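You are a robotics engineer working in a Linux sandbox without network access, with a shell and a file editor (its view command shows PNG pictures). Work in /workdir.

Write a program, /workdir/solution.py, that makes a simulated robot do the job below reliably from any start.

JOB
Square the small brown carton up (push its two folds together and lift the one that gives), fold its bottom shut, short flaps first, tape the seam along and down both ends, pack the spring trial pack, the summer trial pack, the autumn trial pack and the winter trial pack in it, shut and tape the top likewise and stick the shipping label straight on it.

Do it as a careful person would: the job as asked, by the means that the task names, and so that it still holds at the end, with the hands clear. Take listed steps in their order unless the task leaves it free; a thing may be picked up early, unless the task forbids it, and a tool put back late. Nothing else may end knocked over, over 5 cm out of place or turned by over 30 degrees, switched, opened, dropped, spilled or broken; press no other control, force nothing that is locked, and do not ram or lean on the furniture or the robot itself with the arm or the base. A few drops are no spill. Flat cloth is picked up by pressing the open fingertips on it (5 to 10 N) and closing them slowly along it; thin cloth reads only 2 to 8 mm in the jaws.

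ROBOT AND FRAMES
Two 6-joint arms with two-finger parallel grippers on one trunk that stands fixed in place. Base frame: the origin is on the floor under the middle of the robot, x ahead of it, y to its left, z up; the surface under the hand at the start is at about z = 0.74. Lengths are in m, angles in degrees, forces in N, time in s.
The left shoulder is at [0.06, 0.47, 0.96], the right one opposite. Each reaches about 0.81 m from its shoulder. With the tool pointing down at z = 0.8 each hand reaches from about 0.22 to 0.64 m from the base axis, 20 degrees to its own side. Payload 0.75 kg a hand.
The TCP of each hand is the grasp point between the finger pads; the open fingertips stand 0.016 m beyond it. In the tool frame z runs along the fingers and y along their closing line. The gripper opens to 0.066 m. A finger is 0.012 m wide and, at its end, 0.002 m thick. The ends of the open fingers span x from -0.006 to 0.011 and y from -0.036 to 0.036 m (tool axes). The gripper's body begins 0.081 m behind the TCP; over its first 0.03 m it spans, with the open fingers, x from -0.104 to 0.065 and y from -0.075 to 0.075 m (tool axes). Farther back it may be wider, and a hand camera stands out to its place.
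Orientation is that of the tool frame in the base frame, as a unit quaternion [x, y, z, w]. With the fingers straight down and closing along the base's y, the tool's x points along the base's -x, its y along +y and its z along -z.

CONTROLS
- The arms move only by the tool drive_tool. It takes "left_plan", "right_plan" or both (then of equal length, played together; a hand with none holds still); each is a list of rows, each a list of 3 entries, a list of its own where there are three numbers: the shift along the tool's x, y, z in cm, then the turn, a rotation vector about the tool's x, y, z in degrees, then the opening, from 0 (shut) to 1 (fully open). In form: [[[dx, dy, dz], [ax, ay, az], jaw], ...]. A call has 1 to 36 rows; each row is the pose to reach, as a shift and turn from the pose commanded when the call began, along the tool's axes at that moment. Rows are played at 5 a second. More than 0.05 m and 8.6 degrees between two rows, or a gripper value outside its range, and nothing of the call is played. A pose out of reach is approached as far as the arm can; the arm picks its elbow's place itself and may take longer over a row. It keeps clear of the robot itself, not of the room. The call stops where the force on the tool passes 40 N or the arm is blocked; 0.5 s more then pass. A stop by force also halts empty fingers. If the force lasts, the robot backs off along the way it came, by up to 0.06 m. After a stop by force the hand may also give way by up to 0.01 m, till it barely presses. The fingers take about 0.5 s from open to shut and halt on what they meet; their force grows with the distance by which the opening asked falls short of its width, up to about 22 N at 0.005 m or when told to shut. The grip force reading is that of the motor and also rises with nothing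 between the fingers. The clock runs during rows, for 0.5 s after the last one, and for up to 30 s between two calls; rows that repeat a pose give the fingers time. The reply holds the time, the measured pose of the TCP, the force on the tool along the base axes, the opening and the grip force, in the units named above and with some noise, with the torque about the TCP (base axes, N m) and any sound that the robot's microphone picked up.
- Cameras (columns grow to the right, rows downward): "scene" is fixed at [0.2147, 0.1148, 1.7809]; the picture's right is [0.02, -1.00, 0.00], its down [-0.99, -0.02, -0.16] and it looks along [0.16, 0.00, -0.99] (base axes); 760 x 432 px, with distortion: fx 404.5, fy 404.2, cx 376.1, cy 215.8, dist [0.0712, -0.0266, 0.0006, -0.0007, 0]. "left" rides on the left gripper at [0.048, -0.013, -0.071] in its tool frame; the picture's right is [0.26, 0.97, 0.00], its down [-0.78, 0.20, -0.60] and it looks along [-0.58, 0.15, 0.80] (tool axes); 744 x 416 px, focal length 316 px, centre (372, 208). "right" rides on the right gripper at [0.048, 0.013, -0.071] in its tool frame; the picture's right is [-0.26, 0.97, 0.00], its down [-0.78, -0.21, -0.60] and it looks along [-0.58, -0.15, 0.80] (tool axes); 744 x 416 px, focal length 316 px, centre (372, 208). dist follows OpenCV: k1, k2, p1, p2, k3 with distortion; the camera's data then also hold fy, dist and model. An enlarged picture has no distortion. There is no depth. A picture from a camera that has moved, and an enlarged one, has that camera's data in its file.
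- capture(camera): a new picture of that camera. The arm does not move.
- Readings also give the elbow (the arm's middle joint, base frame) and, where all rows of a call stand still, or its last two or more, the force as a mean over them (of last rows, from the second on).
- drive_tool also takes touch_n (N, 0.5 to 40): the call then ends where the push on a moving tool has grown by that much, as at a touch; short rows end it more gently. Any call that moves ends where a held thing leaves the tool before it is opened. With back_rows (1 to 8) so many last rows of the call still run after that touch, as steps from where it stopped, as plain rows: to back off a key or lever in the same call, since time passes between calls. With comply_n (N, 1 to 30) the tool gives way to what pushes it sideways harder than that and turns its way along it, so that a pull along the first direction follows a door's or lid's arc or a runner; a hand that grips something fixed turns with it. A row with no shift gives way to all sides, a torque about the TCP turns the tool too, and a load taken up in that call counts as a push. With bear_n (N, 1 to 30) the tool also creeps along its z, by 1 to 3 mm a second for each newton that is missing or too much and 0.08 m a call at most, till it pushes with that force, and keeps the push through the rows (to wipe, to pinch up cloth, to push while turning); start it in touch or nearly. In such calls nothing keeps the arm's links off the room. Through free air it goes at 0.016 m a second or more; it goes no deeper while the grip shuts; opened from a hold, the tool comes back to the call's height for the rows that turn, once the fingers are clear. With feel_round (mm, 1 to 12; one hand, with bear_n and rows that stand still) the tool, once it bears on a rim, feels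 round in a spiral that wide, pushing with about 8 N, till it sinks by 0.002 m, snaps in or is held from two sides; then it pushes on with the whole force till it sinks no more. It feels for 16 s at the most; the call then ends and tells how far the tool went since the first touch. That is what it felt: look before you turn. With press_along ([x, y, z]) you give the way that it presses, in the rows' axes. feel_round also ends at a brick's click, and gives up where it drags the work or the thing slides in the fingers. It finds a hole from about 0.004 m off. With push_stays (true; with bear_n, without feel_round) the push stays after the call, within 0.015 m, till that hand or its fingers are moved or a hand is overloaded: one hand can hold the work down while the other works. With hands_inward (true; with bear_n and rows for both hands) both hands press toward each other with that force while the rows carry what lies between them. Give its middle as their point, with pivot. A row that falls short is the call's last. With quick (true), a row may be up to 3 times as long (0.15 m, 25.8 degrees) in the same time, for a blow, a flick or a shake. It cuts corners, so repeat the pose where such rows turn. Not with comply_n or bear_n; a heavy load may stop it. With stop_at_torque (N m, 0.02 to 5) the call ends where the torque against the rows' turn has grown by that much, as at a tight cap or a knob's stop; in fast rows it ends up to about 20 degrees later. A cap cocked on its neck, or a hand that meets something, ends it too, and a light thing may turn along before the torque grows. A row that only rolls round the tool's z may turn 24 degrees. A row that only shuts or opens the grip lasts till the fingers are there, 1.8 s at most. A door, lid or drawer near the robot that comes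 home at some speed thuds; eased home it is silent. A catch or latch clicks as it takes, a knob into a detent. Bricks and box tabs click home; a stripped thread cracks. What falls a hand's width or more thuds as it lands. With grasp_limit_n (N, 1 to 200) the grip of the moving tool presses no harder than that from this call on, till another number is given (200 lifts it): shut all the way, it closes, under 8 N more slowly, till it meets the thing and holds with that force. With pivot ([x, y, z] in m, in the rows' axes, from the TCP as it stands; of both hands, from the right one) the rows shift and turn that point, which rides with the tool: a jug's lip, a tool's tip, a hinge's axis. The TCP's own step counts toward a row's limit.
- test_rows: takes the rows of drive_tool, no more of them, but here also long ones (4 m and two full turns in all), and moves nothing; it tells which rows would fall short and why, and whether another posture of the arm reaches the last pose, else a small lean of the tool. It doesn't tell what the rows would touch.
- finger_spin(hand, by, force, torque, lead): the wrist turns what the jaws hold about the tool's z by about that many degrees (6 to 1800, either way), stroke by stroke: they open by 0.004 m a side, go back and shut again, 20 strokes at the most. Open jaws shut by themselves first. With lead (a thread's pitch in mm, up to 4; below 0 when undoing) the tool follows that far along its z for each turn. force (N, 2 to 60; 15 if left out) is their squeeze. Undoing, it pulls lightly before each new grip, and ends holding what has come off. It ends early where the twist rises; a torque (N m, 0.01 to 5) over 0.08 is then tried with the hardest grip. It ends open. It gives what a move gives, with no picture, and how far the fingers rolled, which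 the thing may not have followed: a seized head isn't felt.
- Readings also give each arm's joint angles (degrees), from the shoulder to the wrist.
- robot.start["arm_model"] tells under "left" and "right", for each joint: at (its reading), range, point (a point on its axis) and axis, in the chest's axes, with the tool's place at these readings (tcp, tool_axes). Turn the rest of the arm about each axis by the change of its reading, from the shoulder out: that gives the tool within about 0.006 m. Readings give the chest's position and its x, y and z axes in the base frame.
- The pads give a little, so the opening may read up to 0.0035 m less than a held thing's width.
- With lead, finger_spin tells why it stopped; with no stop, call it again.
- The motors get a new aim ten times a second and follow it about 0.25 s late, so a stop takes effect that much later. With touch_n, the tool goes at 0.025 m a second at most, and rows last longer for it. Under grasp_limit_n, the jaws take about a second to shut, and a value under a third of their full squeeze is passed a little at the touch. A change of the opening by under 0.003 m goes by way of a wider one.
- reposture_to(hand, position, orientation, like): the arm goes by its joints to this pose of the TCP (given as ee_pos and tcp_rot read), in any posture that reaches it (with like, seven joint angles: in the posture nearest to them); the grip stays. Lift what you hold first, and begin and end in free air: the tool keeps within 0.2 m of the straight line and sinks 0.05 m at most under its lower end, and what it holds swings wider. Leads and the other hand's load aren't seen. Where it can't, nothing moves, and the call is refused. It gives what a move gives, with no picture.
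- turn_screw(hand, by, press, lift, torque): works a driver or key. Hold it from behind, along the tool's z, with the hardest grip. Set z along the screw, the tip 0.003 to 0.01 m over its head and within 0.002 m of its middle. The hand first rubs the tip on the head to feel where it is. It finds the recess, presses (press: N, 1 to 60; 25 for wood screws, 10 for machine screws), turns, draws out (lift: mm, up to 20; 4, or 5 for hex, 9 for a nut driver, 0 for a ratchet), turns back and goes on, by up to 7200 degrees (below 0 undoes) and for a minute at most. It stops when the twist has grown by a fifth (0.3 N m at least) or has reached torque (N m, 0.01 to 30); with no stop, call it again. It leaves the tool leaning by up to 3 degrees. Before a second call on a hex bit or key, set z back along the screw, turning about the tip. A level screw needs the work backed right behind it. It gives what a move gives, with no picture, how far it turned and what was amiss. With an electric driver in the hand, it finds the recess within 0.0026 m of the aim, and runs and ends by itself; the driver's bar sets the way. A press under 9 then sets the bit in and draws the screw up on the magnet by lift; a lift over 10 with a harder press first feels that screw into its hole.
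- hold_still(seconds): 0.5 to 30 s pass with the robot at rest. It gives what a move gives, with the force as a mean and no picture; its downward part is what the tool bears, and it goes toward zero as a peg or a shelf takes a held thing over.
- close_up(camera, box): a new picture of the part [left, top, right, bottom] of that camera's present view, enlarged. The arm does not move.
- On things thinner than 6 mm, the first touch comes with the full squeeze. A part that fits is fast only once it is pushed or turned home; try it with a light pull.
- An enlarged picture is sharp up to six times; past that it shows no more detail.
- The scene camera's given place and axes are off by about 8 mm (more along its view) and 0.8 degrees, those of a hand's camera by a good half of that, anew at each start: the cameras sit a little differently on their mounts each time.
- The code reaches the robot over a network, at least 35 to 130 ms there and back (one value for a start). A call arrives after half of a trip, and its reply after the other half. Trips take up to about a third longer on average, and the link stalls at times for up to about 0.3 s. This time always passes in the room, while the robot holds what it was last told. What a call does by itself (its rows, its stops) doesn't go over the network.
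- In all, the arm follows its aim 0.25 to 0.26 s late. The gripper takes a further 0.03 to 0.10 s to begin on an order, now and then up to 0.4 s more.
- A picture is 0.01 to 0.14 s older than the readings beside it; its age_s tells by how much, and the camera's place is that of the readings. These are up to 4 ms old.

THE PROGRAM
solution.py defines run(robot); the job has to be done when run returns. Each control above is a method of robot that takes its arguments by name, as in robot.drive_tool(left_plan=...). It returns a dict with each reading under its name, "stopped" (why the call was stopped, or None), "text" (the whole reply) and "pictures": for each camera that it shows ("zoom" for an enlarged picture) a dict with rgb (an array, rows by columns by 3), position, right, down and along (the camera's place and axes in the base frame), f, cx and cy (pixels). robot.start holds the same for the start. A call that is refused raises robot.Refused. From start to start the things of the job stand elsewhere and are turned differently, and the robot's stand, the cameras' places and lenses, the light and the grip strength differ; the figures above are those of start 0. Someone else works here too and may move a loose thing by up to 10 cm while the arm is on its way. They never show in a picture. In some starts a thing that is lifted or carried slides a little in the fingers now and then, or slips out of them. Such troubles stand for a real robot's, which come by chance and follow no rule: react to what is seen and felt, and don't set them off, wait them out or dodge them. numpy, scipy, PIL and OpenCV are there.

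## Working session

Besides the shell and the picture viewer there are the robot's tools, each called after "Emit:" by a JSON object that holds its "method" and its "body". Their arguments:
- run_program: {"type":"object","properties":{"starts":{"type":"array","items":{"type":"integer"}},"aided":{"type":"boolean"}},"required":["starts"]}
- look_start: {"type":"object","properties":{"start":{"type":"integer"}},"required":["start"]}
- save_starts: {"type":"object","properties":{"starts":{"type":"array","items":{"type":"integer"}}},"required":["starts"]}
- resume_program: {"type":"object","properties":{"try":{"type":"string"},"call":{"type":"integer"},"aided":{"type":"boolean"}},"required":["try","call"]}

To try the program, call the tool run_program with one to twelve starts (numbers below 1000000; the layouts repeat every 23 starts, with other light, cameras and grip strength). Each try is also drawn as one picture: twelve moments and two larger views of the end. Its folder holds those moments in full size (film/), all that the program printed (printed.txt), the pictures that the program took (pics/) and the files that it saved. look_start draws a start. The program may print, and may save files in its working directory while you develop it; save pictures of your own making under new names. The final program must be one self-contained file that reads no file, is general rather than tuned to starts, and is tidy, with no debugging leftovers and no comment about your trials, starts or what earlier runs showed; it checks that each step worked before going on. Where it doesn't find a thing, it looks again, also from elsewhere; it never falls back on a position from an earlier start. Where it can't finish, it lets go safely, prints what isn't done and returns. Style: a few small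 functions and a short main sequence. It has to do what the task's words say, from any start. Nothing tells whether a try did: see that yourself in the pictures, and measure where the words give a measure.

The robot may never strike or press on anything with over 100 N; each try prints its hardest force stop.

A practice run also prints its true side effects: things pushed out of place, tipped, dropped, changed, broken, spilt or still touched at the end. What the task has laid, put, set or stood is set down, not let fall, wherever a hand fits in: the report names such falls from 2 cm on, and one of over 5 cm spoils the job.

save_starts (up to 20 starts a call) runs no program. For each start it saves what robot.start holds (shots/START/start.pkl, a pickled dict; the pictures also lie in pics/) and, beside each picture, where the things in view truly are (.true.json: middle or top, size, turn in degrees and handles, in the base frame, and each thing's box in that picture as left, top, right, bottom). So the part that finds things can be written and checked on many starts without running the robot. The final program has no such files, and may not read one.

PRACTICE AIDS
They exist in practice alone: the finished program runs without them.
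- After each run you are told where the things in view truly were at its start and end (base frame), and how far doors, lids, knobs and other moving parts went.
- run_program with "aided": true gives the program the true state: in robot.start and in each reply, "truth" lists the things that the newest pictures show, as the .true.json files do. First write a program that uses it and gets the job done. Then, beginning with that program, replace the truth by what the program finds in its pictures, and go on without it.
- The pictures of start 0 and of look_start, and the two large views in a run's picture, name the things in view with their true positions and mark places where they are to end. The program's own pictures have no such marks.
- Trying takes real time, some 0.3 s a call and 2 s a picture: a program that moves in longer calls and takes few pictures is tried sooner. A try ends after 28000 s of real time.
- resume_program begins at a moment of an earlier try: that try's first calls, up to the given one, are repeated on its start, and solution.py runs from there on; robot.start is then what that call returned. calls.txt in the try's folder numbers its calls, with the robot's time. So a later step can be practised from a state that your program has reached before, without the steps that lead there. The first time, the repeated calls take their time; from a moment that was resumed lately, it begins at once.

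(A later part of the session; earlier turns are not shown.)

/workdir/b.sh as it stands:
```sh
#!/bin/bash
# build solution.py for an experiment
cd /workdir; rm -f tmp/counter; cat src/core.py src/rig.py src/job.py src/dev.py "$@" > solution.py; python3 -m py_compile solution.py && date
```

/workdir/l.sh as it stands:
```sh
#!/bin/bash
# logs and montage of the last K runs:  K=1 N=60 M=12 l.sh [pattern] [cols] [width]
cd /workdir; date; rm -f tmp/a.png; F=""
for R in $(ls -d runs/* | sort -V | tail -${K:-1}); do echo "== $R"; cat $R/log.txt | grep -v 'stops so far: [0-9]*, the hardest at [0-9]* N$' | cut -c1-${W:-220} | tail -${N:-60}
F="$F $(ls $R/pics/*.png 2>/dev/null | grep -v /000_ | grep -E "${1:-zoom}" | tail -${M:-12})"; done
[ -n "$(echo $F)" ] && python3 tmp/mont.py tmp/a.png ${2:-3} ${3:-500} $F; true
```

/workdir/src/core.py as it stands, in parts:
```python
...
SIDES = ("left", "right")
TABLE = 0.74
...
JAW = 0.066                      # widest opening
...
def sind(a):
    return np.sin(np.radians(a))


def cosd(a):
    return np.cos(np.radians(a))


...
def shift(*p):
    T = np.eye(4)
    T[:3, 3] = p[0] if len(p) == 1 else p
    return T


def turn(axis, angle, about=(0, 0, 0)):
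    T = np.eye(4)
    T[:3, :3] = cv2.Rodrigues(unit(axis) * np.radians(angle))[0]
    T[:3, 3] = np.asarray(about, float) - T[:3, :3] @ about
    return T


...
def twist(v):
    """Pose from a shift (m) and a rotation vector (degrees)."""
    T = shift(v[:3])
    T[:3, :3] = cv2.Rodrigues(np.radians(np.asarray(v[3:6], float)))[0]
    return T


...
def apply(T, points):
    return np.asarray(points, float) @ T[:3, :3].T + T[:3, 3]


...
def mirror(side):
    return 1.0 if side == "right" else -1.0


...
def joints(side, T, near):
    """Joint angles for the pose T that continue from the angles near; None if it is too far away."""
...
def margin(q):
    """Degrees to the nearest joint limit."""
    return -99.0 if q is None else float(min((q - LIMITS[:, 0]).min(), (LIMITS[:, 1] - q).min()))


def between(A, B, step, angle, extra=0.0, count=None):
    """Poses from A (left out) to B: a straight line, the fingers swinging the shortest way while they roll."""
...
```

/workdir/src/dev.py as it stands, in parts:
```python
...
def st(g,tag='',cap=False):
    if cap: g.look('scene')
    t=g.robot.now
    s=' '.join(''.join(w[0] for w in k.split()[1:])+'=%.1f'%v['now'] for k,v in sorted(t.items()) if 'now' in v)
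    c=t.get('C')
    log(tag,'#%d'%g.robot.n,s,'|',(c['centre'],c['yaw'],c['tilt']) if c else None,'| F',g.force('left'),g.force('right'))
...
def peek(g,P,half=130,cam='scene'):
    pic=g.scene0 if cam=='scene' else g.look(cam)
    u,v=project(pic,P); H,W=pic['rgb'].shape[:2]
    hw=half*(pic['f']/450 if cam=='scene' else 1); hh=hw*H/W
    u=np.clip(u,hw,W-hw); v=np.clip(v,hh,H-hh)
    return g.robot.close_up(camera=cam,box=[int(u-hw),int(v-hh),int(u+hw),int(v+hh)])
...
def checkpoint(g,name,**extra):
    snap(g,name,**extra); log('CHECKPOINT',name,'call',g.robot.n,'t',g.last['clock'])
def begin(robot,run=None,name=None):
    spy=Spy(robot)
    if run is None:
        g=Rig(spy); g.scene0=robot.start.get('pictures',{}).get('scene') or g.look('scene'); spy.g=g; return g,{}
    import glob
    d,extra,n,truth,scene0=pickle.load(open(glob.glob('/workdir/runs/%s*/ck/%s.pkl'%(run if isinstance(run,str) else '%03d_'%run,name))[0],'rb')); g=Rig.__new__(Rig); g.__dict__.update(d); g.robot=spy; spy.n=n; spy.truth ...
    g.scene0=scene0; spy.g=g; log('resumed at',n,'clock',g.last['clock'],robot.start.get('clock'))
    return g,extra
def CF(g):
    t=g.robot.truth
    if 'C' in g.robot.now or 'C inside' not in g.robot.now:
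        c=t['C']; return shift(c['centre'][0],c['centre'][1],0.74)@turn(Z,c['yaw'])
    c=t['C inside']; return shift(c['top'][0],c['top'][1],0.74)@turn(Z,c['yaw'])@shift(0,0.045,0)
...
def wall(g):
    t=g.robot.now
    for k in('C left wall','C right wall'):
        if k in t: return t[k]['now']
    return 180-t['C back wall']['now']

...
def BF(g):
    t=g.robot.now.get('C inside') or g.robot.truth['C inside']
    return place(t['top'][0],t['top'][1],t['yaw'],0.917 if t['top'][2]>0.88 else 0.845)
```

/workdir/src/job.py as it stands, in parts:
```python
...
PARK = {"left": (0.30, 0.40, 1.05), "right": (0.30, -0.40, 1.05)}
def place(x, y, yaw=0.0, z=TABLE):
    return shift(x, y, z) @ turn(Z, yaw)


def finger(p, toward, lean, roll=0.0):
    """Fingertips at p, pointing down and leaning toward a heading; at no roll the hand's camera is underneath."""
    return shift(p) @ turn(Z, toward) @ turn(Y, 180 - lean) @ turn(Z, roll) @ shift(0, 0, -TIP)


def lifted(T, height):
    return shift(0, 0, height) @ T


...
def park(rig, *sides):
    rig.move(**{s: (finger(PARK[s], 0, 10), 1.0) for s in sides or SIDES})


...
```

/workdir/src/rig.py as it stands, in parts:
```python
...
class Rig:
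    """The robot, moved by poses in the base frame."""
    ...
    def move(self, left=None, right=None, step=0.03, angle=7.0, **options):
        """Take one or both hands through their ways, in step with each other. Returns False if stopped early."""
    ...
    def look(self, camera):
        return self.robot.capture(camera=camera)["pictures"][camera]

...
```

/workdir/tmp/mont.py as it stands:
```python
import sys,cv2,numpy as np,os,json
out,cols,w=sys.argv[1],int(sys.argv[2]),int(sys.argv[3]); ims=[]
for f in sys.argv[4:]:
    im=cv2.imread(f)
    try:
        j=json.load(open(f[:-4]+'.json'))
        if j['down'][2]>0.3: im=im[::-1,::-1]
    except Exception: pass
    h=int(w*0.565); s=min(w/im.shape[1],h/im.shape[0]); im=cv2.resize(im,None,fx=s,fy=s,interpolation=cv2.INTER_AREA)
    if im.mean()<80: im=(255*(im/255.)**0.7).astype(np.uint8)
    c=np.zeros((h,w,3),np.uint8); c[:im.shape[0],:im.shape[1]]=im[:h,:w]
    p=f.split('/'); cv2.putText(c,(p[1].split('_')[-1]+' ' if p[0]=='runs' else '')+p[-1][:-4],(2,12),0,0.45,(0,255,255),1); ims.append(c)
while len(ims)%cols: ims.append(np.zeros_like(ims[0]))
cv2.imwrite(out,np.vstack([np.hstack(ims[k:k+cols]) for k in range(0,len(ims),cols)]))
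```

View /workdir/tmp/a.png

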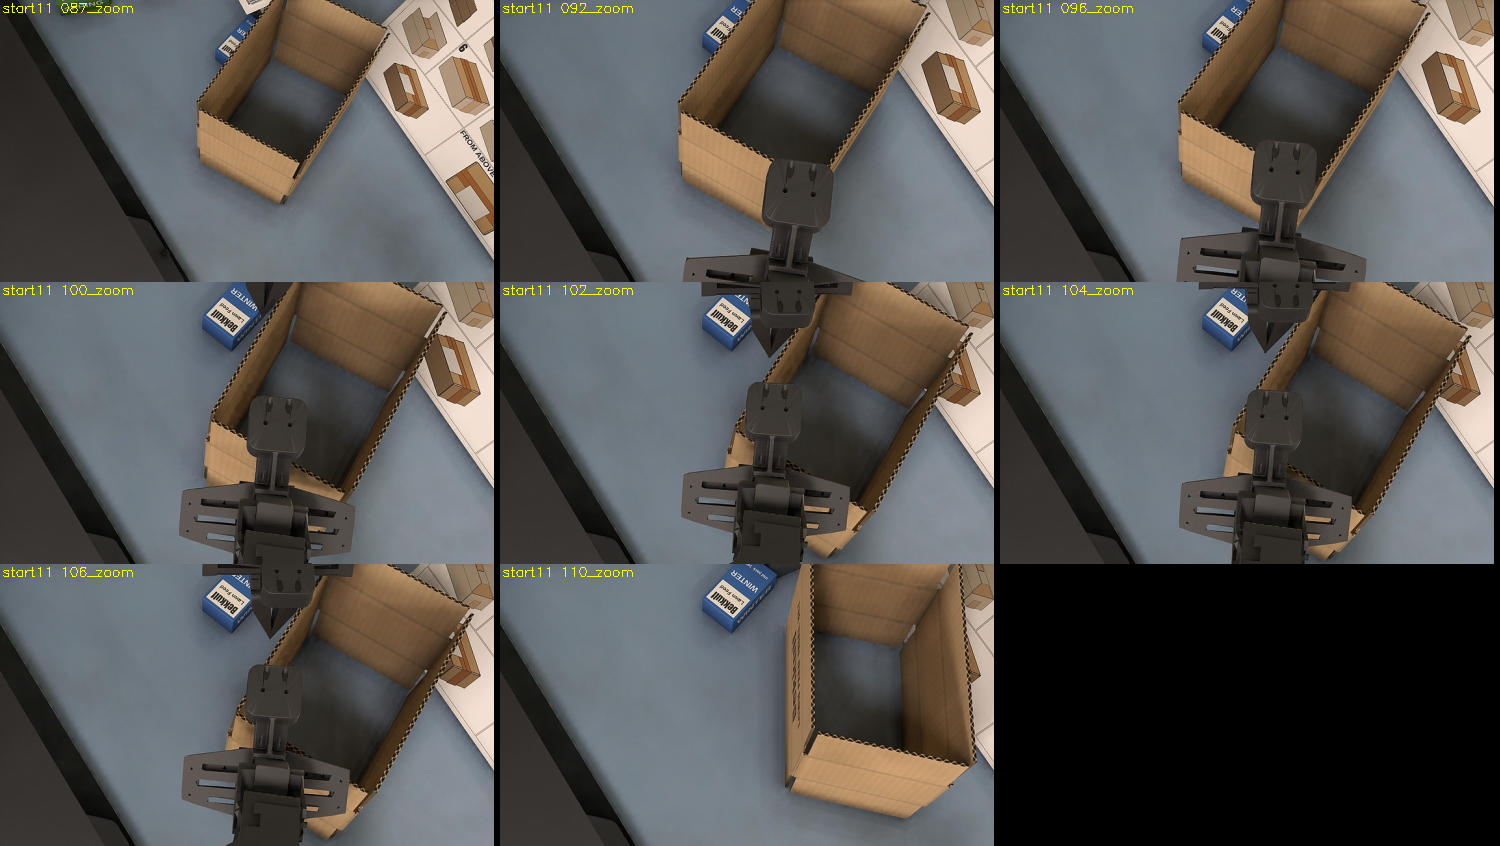

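```bash
cd /workdir; cat >> src/job.py <<'E'


def stand_up(rig, B, goal, see=lambda *a: 0):
    """Take the lying tube B by its two near short flaps and stand it on its far end at goal; both are at its middle."""
    def both(*ways, **options):
        rig.move(**{s: [(T @ finger([mirror(s) * 0.11, -0.092, 0.012], 90, 60) @ shift(0, 0, -back), jaw) for T, back, jaw in ways]
                    for s in SIDES}, **options)

    both((lifted(B, 0.10), 0.07, 1.0), (lifted(B, 0.01), 0.045, 1.0))
    see('near')
    both((lifted(B, 0.005), 0, 1.0), step=0.012)
    rig.move(0.0, 0.0)
    see('gripped')
    high = [shift(0, 0, TABLE + 0.18 - T[2, 3]) @ T @ turn(X, -a) for T, a in zip(between(B, goal, 1, 1, count=6), range(15, 91, 15))]
    both((shift(0, 0, TABLE + 0.13 - B[2, 3]) @ B, 0, 0.0), *[(T, 0, 0.0) for T in high], step=0.015, angle=5)
    see('turned')
    both((lifted(goal, 0.003) @ turn(X, -90), 0, 0.0), step=0.008)
    see('down')
    rig.move(1.0, 1.0)
    both((goal @ turn(X, -90), 0.06, 1.0), step=0.015)
E
cat >> src/dev.py <<'E'
class Dry:
    """kinematic stand-in for the robot"""
    Refused=Exception
    def __init__(s,aim=None,q=None):
        s.aim=aim or {h:finger(PARK[h],0,10) for h in SIDES}; s.q=q or {h:joints(h,s.aim[h],np.array([0,0,90,0,60,0.])) for h in SIDES}
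        s.w={h:0.066 for h in SIDES}; s.t=0; s.verbose=False; s.start=s.reply()
    def reply(s):
        r={'clock':s.t,'text':'','stopped':None,'pictures':{'scene':{'rgb':np.zeros((432,760,3)),'position':np.array([.2,0,1.8]),'right':-Y,'down':-X,'along':-Z,'f':400,'cx':380,'cy':216}}}
        for h in SIDES:
            r.update({h+'_ee_pos':s.aim[h][:3,3].tolist(),h+'_tcp_rot':Rotation.from_matrix(s.aim[h][:3,:3]).as_quat().tolist(),h+'_joint angles':np.insert(s.q[h],2,0).tolist(),h+'_gripper_width':s.w[h],h+'_ft_force':[0,0,0],h+'_moment':[0,0,0]})
        return r
    def drive_tool(s,**kw):
        out=''
        for h in SIDES:
            rows=kw.get(h+'_plan')
            if not rows: continue
            A=s.aim[h]; worst=99; fast=0; low=99
            for d,a,j in rows:
                T=A@twist([*(np.array(d)/100),*a]); q=joints(h,T,s.q[h]); worst=min(worst,margin(q))
                if q is not None: fast=max(fast,np.abs(q-s.q[h]).max()); s.q[h]=q; low=min(low,q[2])
            s.aim[h]=T; s.w[h]=j*JAW
            out+=' %s m%.0f f%.0f e%.0f %s'%(h[0],worst,fast,low,s.q[h].round(0))
        s.t+=len(rows)/5+0.5; print('  dry t%.0f'%s.t,out); return s.reply()
    def capture(s,**k): return s.reply()
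    close_up=hold_still=capture
def dry(): return Rig(Dry())
E
cat > d.sh <<'E'
#!/bin/bash
# dry-run: d.sh 'python code'
cd /workdir; cat src/core.py src/rig.py src/job.py src/dev.py tmp/e1.py > tmp/dry.py; echo "$1" >> tmp/dry.py; python3 tmp/dry.py
E
chmod +x d.sh
cat > tmp/e1.py <<'E'
def shorts(g,B,see,tops=(45,90,112,130)):
    def F(s,a,r,off=0.0):
        m=mirror(s); lean=np.interp(a,[0,90,135],[35,25,15])
        p=[m*(0.11-r*sind(a)+(0.004+off)*cosd(a)),0.012,-0.004+r*cosd(a)+(0.003+off)*sind(a)]
        return B@shift(p)@turn(X,12)@finger([0,0,0],90+90*m,lean,90*m),0.0
    g.move(**{s:[(lifted(F(s,0,0.058,0.03)[0],0.07),0.0),F(s,0,0.058,0.025)] for s in SIDES}); see('ready')
    for top in tops:
        R=lambda a: np.interp(a,[0,90,135],[0.058,0.05,0.035])
        A=[a for a in (0,22,45,68,90,112,130) if a<=top]
        g.move(**{s:[F(s,a,R(a)) for a in A] for s in SIDES},step=0.008); see('at %d'%top)
        g.move(**{s:[F(s,a,R(a)) for a in A[::-1][1:]]+[F(s,0,0.058,0.02)] for s in SIDES},step=0.012); see('rest')
    g.move(**{s:lifted(g.aim[s],0.1) for s in SIDES})
def run(robot):
    g,_=begin(robot,'024_start11','square')
    g.look('scene'); C=CF(g); th=wall(g)
    B=C@shift(0.085*cosd(th),0,0.076); goal=place(0.34,0,-90,TABLE+0.1255)
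    def see(tag):
        peek(g,[0.36,-0.02,0.88],130); st(g,tag)
    stand_up(g,B,goal,see); park(g); see('tumbled'); checkpoint(g,'up')
    shorts(g,BF(g),see); park(g); see('parked'); checkpoint(g,'shorts')
E
./d.sh "g=dry(); stand_up(g,place(0.408,-0.085,-92,0.816),place(0.34,0,-90,0.8655)); park(g); shorts(g,place(0.34,0,-90,0.917),lambda t:print(g.aim['left'][:3,0],g.aim['right'][:3,0]),(130,))"
```

```text
  dry t4  l m36 f10 e96 [ 86.  34.  99. -71.  65. 128.] r m28 f10 e99 [ 85.  16. 135. -77.  63. 147.]
  dry t5  l m31 f1 e98 [ 80.  39.  98. -75.  61. 129.] r m23 f2 e99 [ 77.  22. 133. -86.  58. 152.]
  dry t6  l m31 f0 e98 [ 80.  39.  98. -75.  61. 129.] r m23 f0 e99 [ 77.  22. 133. -86.  58. 152.]
  dry t12  l m5 f5 e38 [ 42.  41.  38.  23. 121.  50.] r m5 f7 e38 [ 42.  41.  38.  23. 121.  50.]
  dry t14  l m6 f2 e41 [ 42.  40.  51.  21. 111.  46.] r m6 f2 e41 [ 42.  40.  51.  21. 111.  46.]
  dry t15  l m15 f0 e51 [ 42.  40.  51.  21. 111.  46.] r m15 f0 e51 [ 42.  40.  51.  21. 111.  46.]
  LIMIT left -99.0 [0.39   0.11   1.0233] [ 40.  48.  29.  23. 124.  50.]
  LIMIT right -99.0 [ 0.39   -0.11    1.0233] [ 40.  48.  29.  23. 124.  50.]
  dry t16  l m-99 f10 e29 [ 40.  48.  29.  23. 124.  50.] r m-99 f10 e29 [ 40.  48.  29.  23. 124.  50.]
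  dry t19  l m7 f14 e43 [ 19. -27. 116.  -3.  82.  19.] r m7 f14 e43 [ 19. -27. 116.  -3.  82.  19.]
  dry t22  l m46 f4 e99 [ 39.  -1. 114.  32.  40.  15.] r m46 f4 e99 [ 39.  -1. 114.  32.  40.  15.]
[-0.9781 -0.     -0.2079] [-0.9781  0.     -0.2079]
  dry t27  l m53 f3 e99 [53. 17. 99.  1. 43. 51.] r m53 f3 e99 [53. 17. 99.  1. 43. 51.]
[-0.9781 -0.     -0.2079] [-0.9781  0.     -0.2079]
  dry t30  l m53 f4 e99 [ 40.  -1. 114.  31.  40.  16.] r m53 f4 e99 [ 40.  -1. 114.  31.  40.  16.]
[-0.9781 -0.     -0.2079] [-0.9781  0.     -0.2079]
  dry t31  l m67 f4 e99 [40. -5. 99. 23. 57. 28.] r m67 f4 e99 [40. -5. 99. 23. 57. 28.]
```

```bash
cd /workdir; python3 - <<'E'
s=open('src/job.py').read()
s=s.replace("-0.092, 0.012], 90, 60)","-0.092, 0.012], 90 + 12 * mirror(s), 62)")
s=s.replace("high = [shift(0, 0, TABLE + 0.18 - T[2, 3]) @ T @ turn(X, -a) for","high = [shift(0, 0, TABLE + 0.03 + 0.1255 * sind(a) + 0.075 * cosd(a) - T[2, 3]) @ T @ turn(X, -a) for")
s=s.replace("both((goal @ turn(X, -90), 0.06, 1.0), step=0.015)","rig.move(**{s: finger(apply(goal, [mirror(s) * 0.125, 0.012, 0.15]), 90 + 90 * mirror(s), 10, 90 * mirror(s)) for s in SIDES}, step=0.012)")
open('src/job.py','w').write(s)
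E
./d.sh "g=dry(); stand_up(g,place(0.408,-0.085,-92,0.816),place(0.34,0,-90,0.8655)); park(g)"; ./b.sh tmp/e1.py
```

```text
  dry t4  l m41 f9 e99 [ 85.  29. 112. -85.  57. 134.] r m20 f10 e99 [ 84.  13. 145. -93.  58. 155.]
  dry t5  l m35 f1 e99 [ 79.  35. 108. -91.  53. 136.] r m15 f3 e99 [  75.   21.  142. -104.   56.  160.]
  dry t6  l m35 f0 e99 [ 79.  35. 108. -91.  53. 136.] r m15 f0 e99 [  75.   21.  142. -104.   56.  160.]
  dry t12  l m23 f8 e61 [ 39.  31.  61.  27. 103.  39.] r m18 f11 e61 [ 39.  31.  61.  27. 103.  39.]
  dry t13  l m25 f1 e62 [39. 32. 65. 26. 98. 36.] r m25 f1 e62 [39. 32. 65. 26. 98. 36.]
  dry t14  l m28 f0 e65 [39. 32. 65. 26. 98. 36.] r m28 f0 e65 [39. 32. 65. 26. 98. 36.]
  dry t18  l m29 f8 e66 [ 54.  14.  78.  -8.  82. 144.] r m25 f5 e62 [ 46.  24.  62.   7. 101. -43.]
  dry t21  l m38 f11 e83 [ 19. -27. 116.  -3.  82.  19.] r m28 f7 e69 [ 19. -27. 116.  -3.  82.  19.]
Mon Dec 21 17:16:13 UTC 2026
```

Emit:
{"method": "resume_program", "body": {"try": "024_start11", "call": 52, "aided": true}}

```text
start 11: the program ran to its end; ended at 147 s after 35 calls; force stops 0; side effects: none; picture: runs/028_start11/film.png
truly, at the start (base frame, m): small brown carton middle [0.387, -0.12, 0.742], turned -88.0 degrees; spring trial pack middle [0.31, 0.357, 0.76], turned -109.0 degrees; small brown carton inside top [0.343, -0.122, 0.818], turned -88.0 degrees; summer trial pack middle [0.29, 0.193, 0.76], turned 73.0 degrees; autumn trial pack middle [0.442, 0.344, 0.76], turned 149.0 degrees; winter trial pack middle [0.438, 0.142, 0.76], turned 128.0 degrees; shipping label middle [0.575, 0.172, 0.815], turned -97.0 degrees; small brown carton left wall middle [0.386, -0.085, 0.748], turned to 2.0 degrees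 (shut 90.0, open 0.0); small brown carton left bottom flap middle [0.301, -0.088, 0.748], turned to 0.0 degrees (shut 90.0, open 0.0); small brown carton front bottom flap middle [0.298, -0.123, 0.742], turned to 0.0 degrees (shut 90.0, open 0.0); small brown carton left top flap middle [0.471, -0.083, 0.748], turned to 0.0 degrees (shut 90.0, open 0.0); small brown carton front top flap middle [0.476, -0.118, 0.742], turned to 0.0 degrees (shut 90.0, open 0.0); small brown carton back wall middle [0.392, -0.27, 0.751], turned to 178.0 degrees (shut 90.0, open 0.0); small brown carton back bottom flap middle [0.303, -0.273, 0.751], turned to 0.0 degrees (shut 90.0, open 0.0); small brown carton back top flap middle [0.48, -0.267, 0.751], turned to 0.0 degrees (shut 90.0, open 0.0); label feeder middle [0.601, 0.168, 0.777], turned -97.0 degrees
truly, at the end (base frame, m): small brown carton middle [0.274, -0.006, 0.866], turned -88.0 degrees; spring trial pack middle [0.31, 0.357, 0.76], turned -109.0 degrees; small brown carton inside top [0.351, -0.004, 0.911], turned -88.0 degrees; summer trial pack middle [0.571, 0.409, 0.76], turned 91.0 degrees; autumn trial pack middle [0.442, 0.344, 0.76], turned 149.0 degrees; winter trial pack middle [0.495, 0.117, 0.76], turned 107.0 degrees; shipping label middle [0.575, 0.172, 0.815], turned -97.0 degrees; red tape gun middle [0.418, -0.505, 0.769], turned 16.0 degrees; small brown carton right bottom flap middle [0.355, -0.086, 0.932], turned to 60.6 degrees (shut 90.0, open 0.0); small brown carton right wall middle [0.355, -0.119, 0.866], turned to 87.4 degrees (shut 90.0, open 0.0); small brown carton left bottom flap middle [0.348, 0.073, 0.934], turned to 56.9 degrees (shut 90.0, open 0.0); small brown carton left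 wall middle [0.348, 0.105, 0.866], turned to 87.4 degrees (shut 90.0, open 0.0); small brown carton right top flap middle [0.354, -0.119, 0.782], turned to -0.0 degrees (shut 90.0, open 0.0); small brown carton left top flap middle [0.348, 0.105, 0.782], turned to 0.3 degrees (shut 90.0, open 0.0); small brown carton front bottom flap middle [0.273, -0.006, 0.955], turned to -1.5 degrees (shut 90.0, open 0.0); small brown carton back bottom flap middle [0.429, -0.008, 0.955], turned to -1.5 degrees (shut 90.0, open 0.0)
truly, parts that move: small brown carton left wall turns from 90 (shut) to 0 (open) degrees: 2 at the start, 2 to 96.9 on the way, 87.4 at the end; small brown carton left bottom flap turns from 90 (shut) to 0 (open) degrees: 0 at the start, -2.6 to 110.2 on the way, 56.9 at the end; small brown carton front bottom flap turns from 90 (shut) to 0 (open) degrees: 0 at the start, -3.4 to 2.2 on the way, -1.5 at the end; small brown carton left top flap turns from 90 (shut) to 0 (open) degrees: 0 at the start, 0 to 0.3 on the way, 0.3 at the end; small brown carton front top flap turns from 90 (shut) to 0 (open) degrees: 0 at the start, 0 to 0 on the way, 0 at the end; small brown carton back wall turns from 90 (shut) to 0 (open) degrees: 178 at the start, 83.1 to 178 on the way, 92.6 at the end; small brown carton back bottom flap turns from 90 (shut) to 0 (open) degrees: 0 at the start, -1.5 to 0 on the way, -1.5 at the end; small brown carton back top flap turns from 90 (shut) to 0 (open) degrees: 0 at the start, 0 to 0 on the way, 0 at the end
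```

```bash
cd /workdir; M=15 ./l.sh 'zoom|left' 4 400
```

```text
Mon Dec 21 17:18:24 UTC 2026
== runs/028_start11
resumed at 52 clock 89.6 89.9
near #55 bbf=0.0 btf=0.0 bw=101.7 fbf=0.9 lbf=0.0 ltf=0.3 lw=78.3 rbf=-0.0 rtf=-0.0 rw=78.3 | ([0.41, -0.069, 0.742], -91.0, 0) | F [0.  3.7 1.3] [-0.2 -1.2  1.3]
gripped #58 bbf=0.0 btf=0.0 bw=88.3 fbf=2.2 lbf=-0.5 ltf=0.3 lw=91.7 rbf=-7.5 rtf=-0.0 rw=91.7 | ([0.423, -0.088, 0.744], -93.0, 2) | F [-0.3  7.8  4.3] [-0.1 -5.8  3.9]
turned #60 bbf=0.0 bw=83.8 fbf=1.2 lbf=-2.6 ltf=0.3 lw=96.2 rbf=-9.7 rtf=-0.0 rw=96.2 | ([0.26, -0.014, 0.897], -93.0, 89) | F [-5.2  8.5 -1.5] [-4.7 -7.3 -2.1]
down #62 bbf=0.0 bw=83.1 fbf=1.2 lbf=-2.4 ltf=0.3 lw=96.9 rbf=-9.2 rtf=-0.0 rw=96.9 | ([0.262, -0.014, 0.875], -94.0, 89) | F [1.5 4.5 2.9] [ 1.  -3.5  1.6]
tumbled #66 bbf=0.0 fbf=1.2 lbf=-1.5 ltf=0.3 lw=88.6 rbf=-0.1 rtf=-0.0 rw=88.6 | ([0.27, -0.012, 0.866], -88.0, 90) | F [ 3.3 -1.3  1.7] [2.7 0.8 2.2]
CHECKPOINT up call 66 t 112.8
ready #68 bbf=0.0 bw=91.4 fbf=1.2 lbf=-1.5 ltf=0.3 lw=88.6 rbf=-0.1 rtf=-0.0 rw=88.6 | ([0.27, -0.012, 0.866], -88.0, 90) | F [-0.5 -0.2  1.9] [ 0.6 -0.5  1.6]
at 45 #70 bbf=0.0 bw=93.4 fbf=0.3 lbf=42.6 ltf=0.3 lw=86.6 rbf=40.2 rtf=-0.0 rw=86.6 | ([0.273, -0.006, 0.866], -88.0, 90) | F [-2.3  7.7  1.5] [-1.8 -5.9  3.1]
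rest #72 bbf=0.0 bw=93.6 fbf=0.3 lbf=18.5 ltf=0.3 lw=86.4 rbf=17.1 rtf=-0.0 rw=86.4 | ([0.27, -0.006, 0.866], -88.0, 90) | F [ 3.8 -4.3  0.5] [ 4.6  2.  -1. ]
at 90 #74 bbf=-1.5 bw=92.6 fbf=-1.5 lbf=84.7 ltf=0.3 lw=87.4 rbf=88.2 rtf=-0.0 rw=87.4 | ([0.274, -0.007, 0.866], -88.0, 90) | F [-3.2  4.6  3.4] [-2.2 -3.6  2.9]
rest #76 bbf=-1.5 bw=92.6 fbf=-1.5 lbf=41.8 ltf=0.3 lw=87.4 rbf=43.7 rtf=-0.0 rw=87.4 | ([0.273, -0.007, 0.866], -88.0, 90) | F [ 3.6 -3.5 -0.5] [ 2.9  3.  -0.8]
at 112 #78 bbf=-1.5 bw=92.6 fbf=-2.7 lbf=98.8 ltf=0.3 lw=87.4 rbf=104.3 rtf=-0.0 rw=87.4 | ([0.274, -0.006, 0.866], -88.0, 90) | F [-2.2  0.8  2.8] [-2.5  0.5  2.7]
rest #80 bbf=-1.5 bw=92.6 fbf=-1.5 lbf=50.3 ltf=0.3 lw=87.4 rbf=53.0 rtf=-0.0 rw=87.4 | ([0.274, -0.006, 0.866], -88.0, 90) | F [ 3.2 -3.5 -1.1] [ 3.6  3.1 -0.5]
at 130 #82 bbf=-1.5 bw=92.7 fbf=-3.4 lbf=110.2 ltf=0.3 lw=87.3 rbf=116.5 rtf=-0.0 rw=87.3 | ([0.274, -0.006, 0.866], -88.0, 90) | F [-0.9 -1.6  2.8] [-1.3  2.6  3.3]
rest #84 bbf=-1.5 bw=92.6 fbf=-1.5 lbf=56.9 ltf=0.3 lw=87.4 rbf=60.6 rtf=-0.0 rw=87.4 | ([0.274, -0.006, 0.866], -88.0, 90) | F [ 3.7 -3.6 -1.2] [ 3.2  3.7 -1.2]
parked #87 bbf=-1.5 fbf=-1.5 lbf=56.9 ltf=0.3 lw=87.4 rbf=60.6 rtf=-0.0 rw=87.4 | ([0.274, -0.006, 0.866], -88.0, 90) | F [ 2.1 -1.8  1.6] [3.4 0.1 0.3]
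CHECKPOINT shorts call 87 t 146.6
```

View /workdir/tmp/a.png

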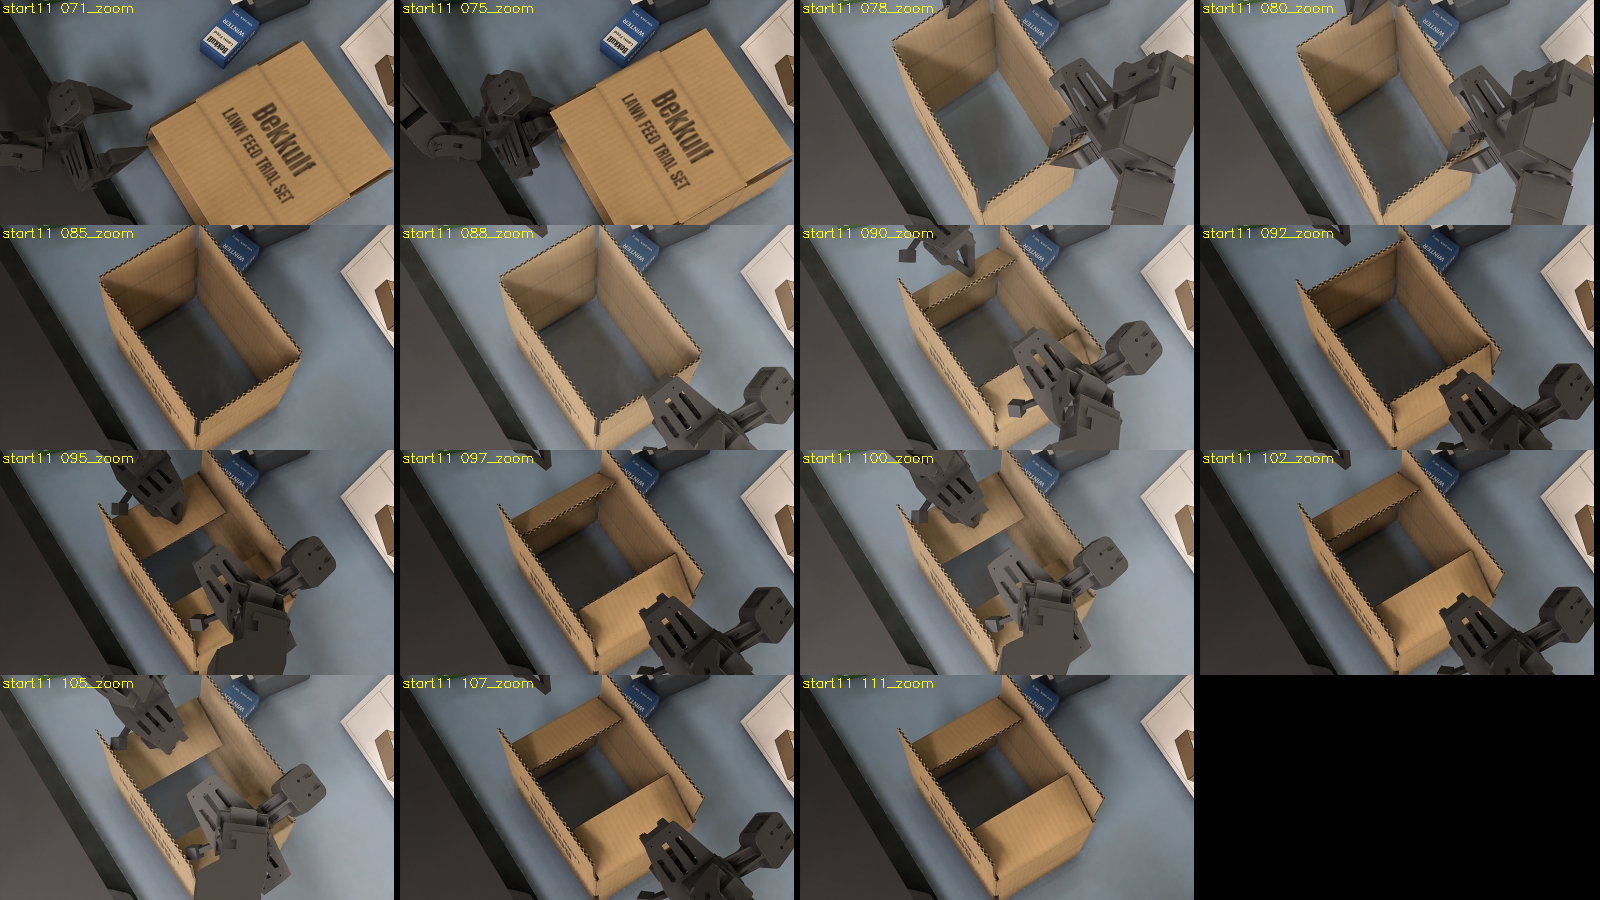

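```bash
cd /workdir; cat > tmp/e1.py <<'E'
def longs(g,B,see):
    def F(s,a,r=0.058,off=0.0):
        m=mirror(s)
        p=[m*np.interp(a,[45,90],[0,0.03]),m*(0.075-r*sind(a)+(0.006+off)*cosd(a)),r*cosd(a)+(0.004+off)*sind(a)]
        return B@finger(p,90+90*m+np.interp(a,[0,60],[20,5]),48),0.0
    g.move(**{s:[(lifted(F(s,0,off=0.03)[0],0.07),0.0),F(s,0,off=0.025)] for s in SIDES}); see('ready')
    for a in (15,30,45,60,75,90,100):
        g.move(**{s:F(s,a) for s in SIDES},step=0.006); see(a)
    checkpoint(g,'held')
    g.move(**{s:[F(s,60),F(s,30),F(s,15,off=0.02),lifted(F(s,15,off=0.02)[0],0.08)] for s in SIDES},step=0.012); see('rest')
def run(robot):
    g,_=begin(robot,'028','shorts')
    def see(tag):
        peek(g,[0.35,0,0.92],100); st(g,tag)
    g.look('scene')
    longs(g,BF(g),see); park(g); see('parked'); checkpoint(g,'longs')
E
./d.sh "g=dry(); checkpoint=lambda *a:0; longs(g,place(0.351,0,-88,0.917),lambda t:0)" | cut -c1-150; ./b.sh tmp/e1.py
```

```text
  LIMIT right -99.0 [ 0.4664 -0.0072  1.0557] [ 35.  44.  34.  44.  89. -67.]
  dry t5  l m45 f4 e99 [ 69.   4. 113.  -3.  15.   3.] r m-99 f12 e27 [ 35.  47.  43.  47.  80. -81.]
  dry t7  l m63 f6 e99 [ 61.   7. 109.  26.  18. -32.] r m25 f4 e47 [ 38.  35.  65.  49.  69. -84.]
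  dry t8  l m61 f6 e99 [ 58.   9. 107.  39.  21. -49.] r m36 f3 e68 [ 40.  31.  73.  50.  62. -84.]
  dry t9  l m59 f5 e99 [ 55.  11. 106.  47.  25. -61.] r m40 f3 e76 [ 41.  28.  81.  51.  56. -84.]
  dry t10  l m57 f3 e99 [ 51.  13. 106.  54.  29. -73.] r m43 f2 e83 [ 42.  24.  89.  53.  50. -85.]
  dry t11  l m56 f2 e99 [ 49.  14. 108.  59.  29. -80.] r m46 f1 e90 [ 41.  23.  93.  56.  48. -89.]
  dry t13  l m56 f2 e99 [ 48.  14. 110.  64.  28. -87.] r m47 f1 e94 [ 41.  23.  97.  58.  47. -93.]
  dry t14  l m55 f2 e99 [ 48.  15. 111.  67.  28. -90.] r m46 f1 e97 [ 41.  24.  97.  60.  46. -95.]
  dry t18  l m55 f10 e99 [ 64.   0. 100.  11.  32. -14.] r m30 f6 e40 [ 37.  40.  40.  45.  83. -70.]
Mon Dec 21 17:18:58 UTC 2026
```

Emit:
{"method": "resume_program", "body": {"try": "028_start11", "call": 87, "aided": true}}

```text
start 11: the program ran to its end; ended at 171 s after 21 calls; force stops 0; side effects: none; picture: runs/029_start11/film.png
truly, at the start (base frame, m): small brown carton middle [0.387, -0.12, 0.742], turned -88.0 degrees; spring trial pack middle [0.31, 0.357, 0.76], turned -109.0 degrees; small brown carton inside top [0.343, -0.122, 0.818], turned -88.0 degrees; summer trial pack middle [0.29, 0.193, 0.76], turned 73.0 degrees; autumn trial pack middle [0.442, 0.344, 0.76], turned 149.0 degrees; winter trial pack middle [0.438, 0.142, 0.76], turned 128.0 degrees; shipping label middle [0.575, 0.172, 0.815], turned -97.0 degrees; small brown carton left wall middle [0.386, -0.085, 0.748], turned to 2.0 degrees (shut 90.0, open 0.0); small brown carton left bottom flap middle [0.301, -0.088, 0.748], turned to 0.0 degrees (shut 90.0, open 0.0); small brown carton front bottom flap middle [0.298, -0.123, 0.742], turned to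 0.0 degrees (shut 90.0, open 0.0); small brown carton left top flap middle [0.471, -0.083, 0.748], turned to 0.0 degrees (shut 90.0, open 0.0); small brown carton front top flap middle [0.476, -0.118, 0.742], turned to 0.0 degrees (shut 90.0, open 0.0); small brown carton back wall middle [0.392, -0.27, 0.751], turned to 178.0 degrees (shut 90.0, open 0.0); small brown carton back bottom flap middle [0.303, -0.273, 0.751], turned to 0.0 degrees (shut 90.0, open 0.0); small brown carton back top flap middle [0.48, -0.267, 0.751], turned to 0.0 degrees (shut 90.0, open 0.0); label feeder middle [0.601, 0.168, 0.777], turned -97.0 degrees
truly, at the end (base frame, m): small brown carton middle [0.275, -0.018, 0.866], turned -108.0 degrees; spring trial pack middle [0.31, 0.357, 0.76], turned -109.0 degrees; small brown carton inside top [0.349, -0.041, 0.911], turned -108.0 degrees; summer trial pack middle [0.571, 0.409, 0.76], turned 91.0 degrees; autumn trial pack middle [0.442, 0.344, 0.76], turned 149.0 degrees; winter trial pack middle [0.495, 0.117, 0.76], turned 107.0 degrees; shipping label middle [0.575, 0.172, 0.815], turned -97.0 degrees; small brown carton right bottom flap middle [0.325, -0.117, 0.932], turned to 61.0 degrees (shut 90.0, open 0.0); small brown carton right wall middle [0.315, -0.148, 0.866], turned to 89.6 degrees (shut 90.0, open 0.0); red tape gun middle [0.418, -0.505, 0.769], turned 16.0 degrees; small brown carton left bottom flap middle [0.373, 0.034, 0.934], turned to 56.7 degrees (shut 90.0, open 0.0); small brown carton left wall middle [0.383, 0.065, 0.866], turned to 89.6 degrees (shut 90.0, open 0.0); small brown carton back bottom flap middle [0.421, -0.065, 0.955], turned to 1.5 degrees (shut 90.0, open 0.0); small brown carton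 right top flap middle [0.314, -0.148, 0.782], turned to -0.0 degrees (shut 90.0, open 0.0); small brown carton front bottom flap middle [0.276, -0.018, 0.955], turned to 1.4 degrees (shut 90.0, open 0.0); small brown carton back wall middle [0.422, -0.065, 0.866], turned to 90.4 degrees (shut 90.0, open 0.0)
truly, parts that move: small brown carton left wall turns from 90 (shut) to 0 (open) degrees: 2 at the start, 2 to 97.6 on the way, 89.6 at the end; small brown carton left bottom flap turns from 90 (shut) to 0 (open) degrees: 0 at the start, -2.8 to 110.8 on the way, 56.7 at the end; small brown carton front bottom flap turns from 90 (shut) to 0 (open) degrees: 0 at the start, -2.4 to 5.3 on the way, 1.4 at the end; small brown carton left top flap turns from 90 (shut) to 0 (open) degrees: 0 at the start, 0 to 0.3 on the way, 0.3 at the end; small brown carton front top flap turns from 90 (shut) to 0 (open) degrees: 0 at the start, -1.3 to 1.7 on the way, 0.9 at the end; small brown carton back wall turns from 90 (shut) to 0 (open) degrees: 178 at the start, 82.4 to 178 on the way, 90.4 at the end; small brown carton back bottom flap turns from 90 (shut) to 0 (open) degrees: 0 at the start, -0.4 to 5.1 on the way, 1.5 at the end; small brown carton back top flap turns from 90 (shut) to 0 (open) degrees: 0 at the start, -1.4 to 1 on the way, -0 at the end
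```

```bash
cd /workdir; M=15 ./l.sh 'zoom|left' 4 400
```

```text
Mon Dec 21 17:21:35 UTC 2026
== runs/029_start11
resumed at 87 clock 146.6 146.8
ready #90 bbf=-0.4 btf=1.0 bw=92.6 fbf=-1.5 ftf=1.7 lbf=56.8 lw=87.4 rbf=61.2 rw=87.4 | ([0.272, -0.005, 0.866], -90.0, 90) | F [ 0.7 -0.8  1.8] [7.6 5.7 0. ]
15 #92 bbf=5.1 btf=0.9 bw=90.3 fbf=4.5 ftf=1.2 lbf=56.8 lw=89.7 rbf=61.2 rw=89.7 | ([0.267, -0.009, 0.866], -94.0, 90) | F [-7.7  5.   1.6] [11.6  4.   0.8]
30 #94 bbf=4.7 btf=0.9 bw=89.9 fbf=5.1 ftf=1.0 lbf=56.8 lw=90.1 rbf=61.2 rw=90.1 | ([0.269, -0.016, 0.866], -96.0, 90) | F [-12.5   8.6   6.2] [16.6  1.4  2.2]
45 #96 bbf=4.7 btf=0.8 bw=89.9 fbf=5.2 ftf=-0.0 lbf=56.9 lw=90.1 rbf=61.2 rw=90.1 | ([0.273, -0.019, 0.866], -99.0, 90) | F [-17.8  12.1  11.8] [19.4 -2.   6.6]
60 #98 bbf=4.8 btf=0.0 bw=89.9 fbf=5.2 ftf=-1.1 lbf=57.0 lw=90.0 rbf=61.2 rw=90.0 | ([0.273, -0.019, 0.866], -103.0, 90) | F [-22.   11.3  18.1] [23.4 -2.1 11.2]
75 #100 bbf=4.9 btf=-0.3 bw=90.0 fbf=5.2 ftf=-1.3 lbf=57.2 lw=90.0 rbf=61.2 rw=90.0 | ([0.273, -0.018, 0.866], -106.0, 90) | F [-21.7   6.5  21.4] [25.6  0.  16.8]
  #101 drive_tool: stopped in row 4 (left hand): the arm was blocked (hand on something outside); the command | 
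90 #102 bbf=4.1 btf=-1.4 bw=90.1 fbf=4.3 ftf=0.6 lbf=56.8 lw=89.9 rbf=61.2 rw=89.9 | ([0.273, -0.018, 0.866], -107.0, 90) | F [-2.5  2.8 -0.6] [-2.3 -2.8 -0.4]
100 #104 bbf=4.8 btf=-0.1 bw=90.1 fbf=4.7 ftf=1.0 lbf=56.8 lw=89.9 rbf=61.1 rw=89.9 | ([0.273, -0.018, 0.866], -108.0, 90) | F [-1.4 -0.6  4.1] [ 4.6 -0.8  8.8]
CHECKPOINT held call 104 t 162.2
rest #106 bbf=1.5 btf=-0.0 bw=90.4 fbf=1.4 ftf=0.9 lbf=56.7 lw=89.6 rbf=61.0 rw=89.6 | ([0.275, -0.018, 0.866], -108.0, 90) | F [ 0.8  0.8 -3.1] [-4.5 -2.7 -2.1]
parked #108 bbf=1.5 bw=90.4 fbf=1.4 lbf=56.7 lw=89.6 rbf=61.0 rtf=-0.0 rw=89.6 | ([0.275, -0.018, 0.866], -108.0, 90) | F [ 3.6 -1.   1.3] [2.1 1.1 1.1]
CHECKPOINT longs call 108 t 170.6
```

View /workdir/tmp/a.png

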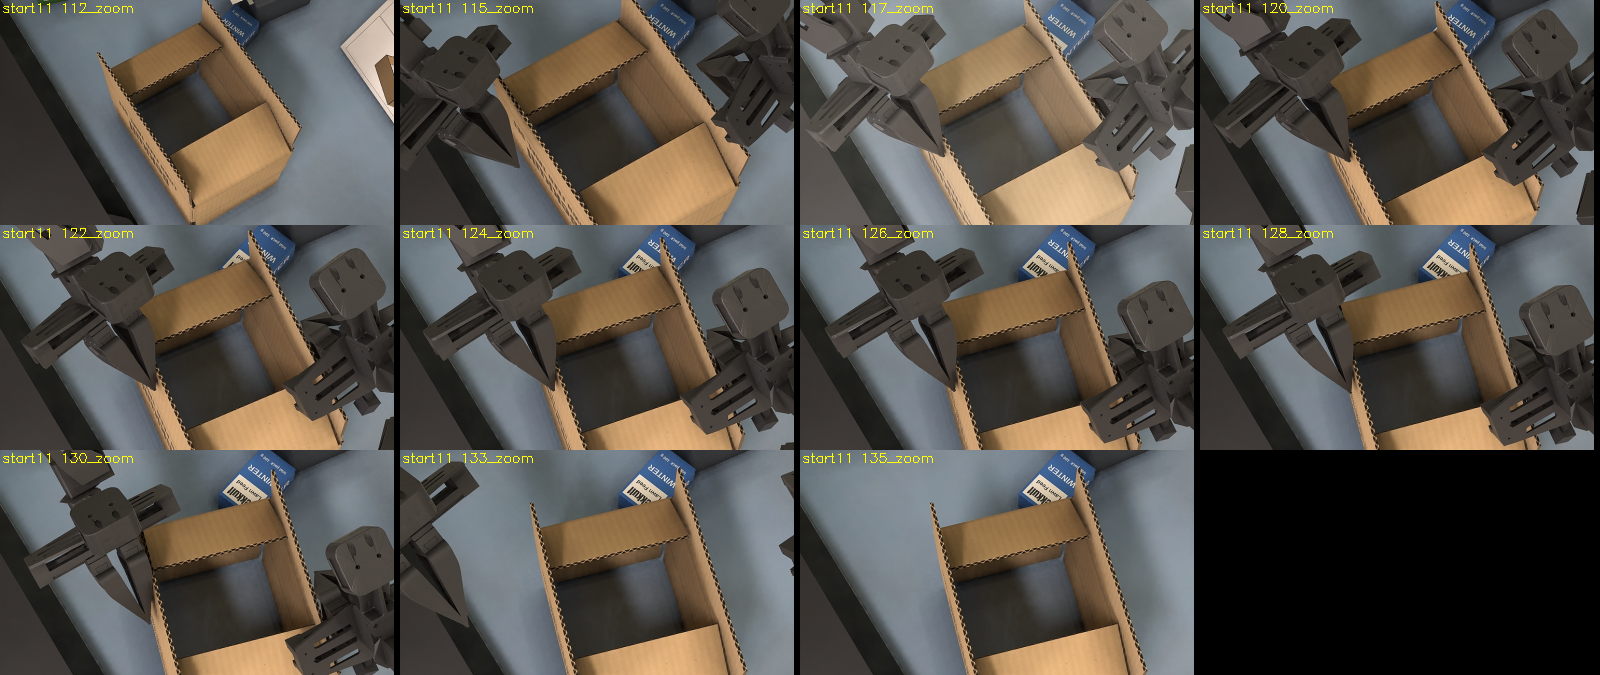

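```bash
cd /workdir
cat > tmp/e1.py <<'E'
def straddle(B,s,u,w,z,tilt,gap,lean=35,outer=False):
    m=mirror(s)
    return B@shift(m*u,0.077-w,z)@turn(X,tilt)@finger([0,0,0],90+90*m,lean)@shift(0,(m if outer else -m)*gap/2,0),gap/JAW
def flaps(g,B,see):
    def both(ways,**k): g.move(**{s:[straddle(B,s,*w) for w in ways] for s in SIDES},**k)
    both([(0.15,0.03,0.13,20,JAW),(0.145,0.03,0.055,20,JAW)]); see('ready')
    both([(0.112-0.055*sind(a)+0.007*cosd(a),0.03,-0.004+0.055*cosd(a)+0.003*sind(a),20+a/12,JAW) for a in (0,25,50,75,90,104)],step=0.008); see('short')
    both([(0.058,0.03+0.008*k,-0.012,29+16*k,JAW-0.033*k) for k in np.linspace(0,1,7)[1:]],step=0.008); see('pinched')
    O=lambda a,r,t,gap:(0.058,r*sind(a)-0.003*cosd(a),r*cosd(a)+0.003*sind(a),t,gap,35,True)
    both([O(52,0.03,44,0.033),O(58,0.042,40,0.035)],step=0.008); see('58')
    both([O(72,0.045,24,0.04),O(85,0.045,8,0.042),O(102,0.045,0,0.042)],step=0.008); see('flat')
    checkpoint(g,'far',B=B)
    pin=lambda z,gap,lean:straddle(B,'left',0.055,0.035,z,0,gap,lean,True)
    def N(a,r=0.055,off=0.0): return B@finger([0.02,-(0.077-r*sind(a)+(0.006+off)*cosd(a)),r*cosd(a)+(0.004+off)*sind(a)],np.interp(a,[0,90],[130,160]),40),0.0
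    g.move([pin(-0.008,0.02,45),pin(-0.016,0.0,52)],[straddle(B,'right',*O(60,0.05,10,0.042)),straddle(B,'right',0.12,0.06,0.13,10,0.0)],step=0.012)
    g.move(None,[lifted(N(0,off=0.03)[0],0.07),N(0,off=0.025)]); see('pinned')
    g.move(None,[N(a) for a in (0,20,40)],step=0.008); see('40')
    g.move(None,[N(a) for a in (60,80,102)],step=0.008); see('both')
    checkpoint(g,'both',B=B)
    g.move(lifted(g.aim['left'],0.12),lifted(g.aim['right'],0.12),step=0.012); see('rest')
def run(robot):
    g,_=begin(robot,'028','up')
    def see(tag):
        peek(g,[0.35,0,0.92],100); st(g,tag)
    g.look('scene')
    flaps(g,BF(g),see); park(g); see('parked'); checkpoint(g,'longs')
E
./d.sh "g=dry(); checkpoint=lambda *a,**k:0; flaps(g,place(0.351,0,-88,0.917),lambda t:0)" | cut -c1-150; ./b.sh tmp/e1.py
```

```text
  dry t4  l m46 f7 e97 [ 34.   4. 107.  30.  37. -79.] r m45 f7 e93 [ 32.   7. 103.  33.  40. -86.]
  dry t8  l m53 f2 e99 [ 46.  17. 105.  19.  16. -67.] r m52 f2 e98 [ 45.  18. 102.  29.  18. -80.]
  dry t10  l m54 f43 e99 [  54.   14.  116. -116.   10.   63.] r m53 f64 e99 [  52.   15.  116.   43.   -6. -100.]
  dry t16  l m57 f8 e99 [ 55.  11. 116. -88.   9.  37.] r m55 f12 e99 [ 53.  12. 116.  93.  -4.  26.]
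  dry t22  l m59 f1 e99 [ 55.  10. 116. -70.   8.  21.] r m0 f6 e99 [ 53.  11. 116. 132.  -4. 175.]
  LIMIT right -29.4 [ 0.3649 -0.0667  0.9376] [ 50.  11. 110. 204. -20. 110.]
  LIMIT right -38.9 [ 0.3632 -0.0668  0.934 ] [ 45.  16. 102. 214. -37. 108.]
  LIMIT right -42.7 [ 0.3647 -0.0667  0.9237] [ 43.  19.  98. 218. -45. 108.]
  dry t24  l m52 f44 e99 [ 44.  18. 100.  37.  41. -67.] r m-43 f54 e98 [ 43.  19.  98. 218. -45. 108.]
  LIMIT right -40.8 [ 0.3656 -0.0667  0.9539] [ 46.  14. 101. 211. -38. 111.]
  LIMIT right -35.2 [ 0.3702 -0.1286  1.0599] [ 38.   1.  96. 207. -57. 113.]
  dry t27  l m48 f7 e99 [  37.   22.  105.   73.   40. -105.] r m-41 f3 e96 [ 38.   1.  96. 207. -57. 113.]
  LIMIT right -31.2 [ 0.2311 -0.0308  1.0543] [  78.    1.   99.  150.  -50. -131.]
  dry t33  r m-31 f6 e96 [ 59.  -3. 102. 179. -44. -19.]
  dry t38  r m-2 f6 e99 [  77.    5.  108.  144.  -39. -122.]
  dry t40  r m7 f7 e99 [  64.    8.  106.  168.  -27. -163.]
  LIMIT right -9.4 [ 0.3145 -0.0302  0.9602] [ 59.  10. 106. 184. -24. 174.]
  LIMIT right -26.1 [ 0.3241 -0.0304  0.9427] [ 56.  13. 106. 201. -23. 151.]
  LIMIT right -35.9 [ 0.3266 -0.0305  0.9217] [ 54.  15. 107. 211. -22. 137.]
  dry t47  r m-2 f7 e99 [ 61.   9. 106. 177. -25.  29.]
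  dry t53  r m-36 f8 e99 [ 54.  15. 107. 211. -22. 137.]
  LIMIT right -33.5 [ 0.3266 -0.0305  1.0417] [ 54.   7.  94. 197. -42. 154.]
  dry t55  l m49 f3 e95 [ 37.  12.  95.  54.  49. -79.] r m-34 f3 e94 [ 54.   7.  94. 197. -42. 154.]
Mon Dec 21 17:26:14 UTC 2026
```

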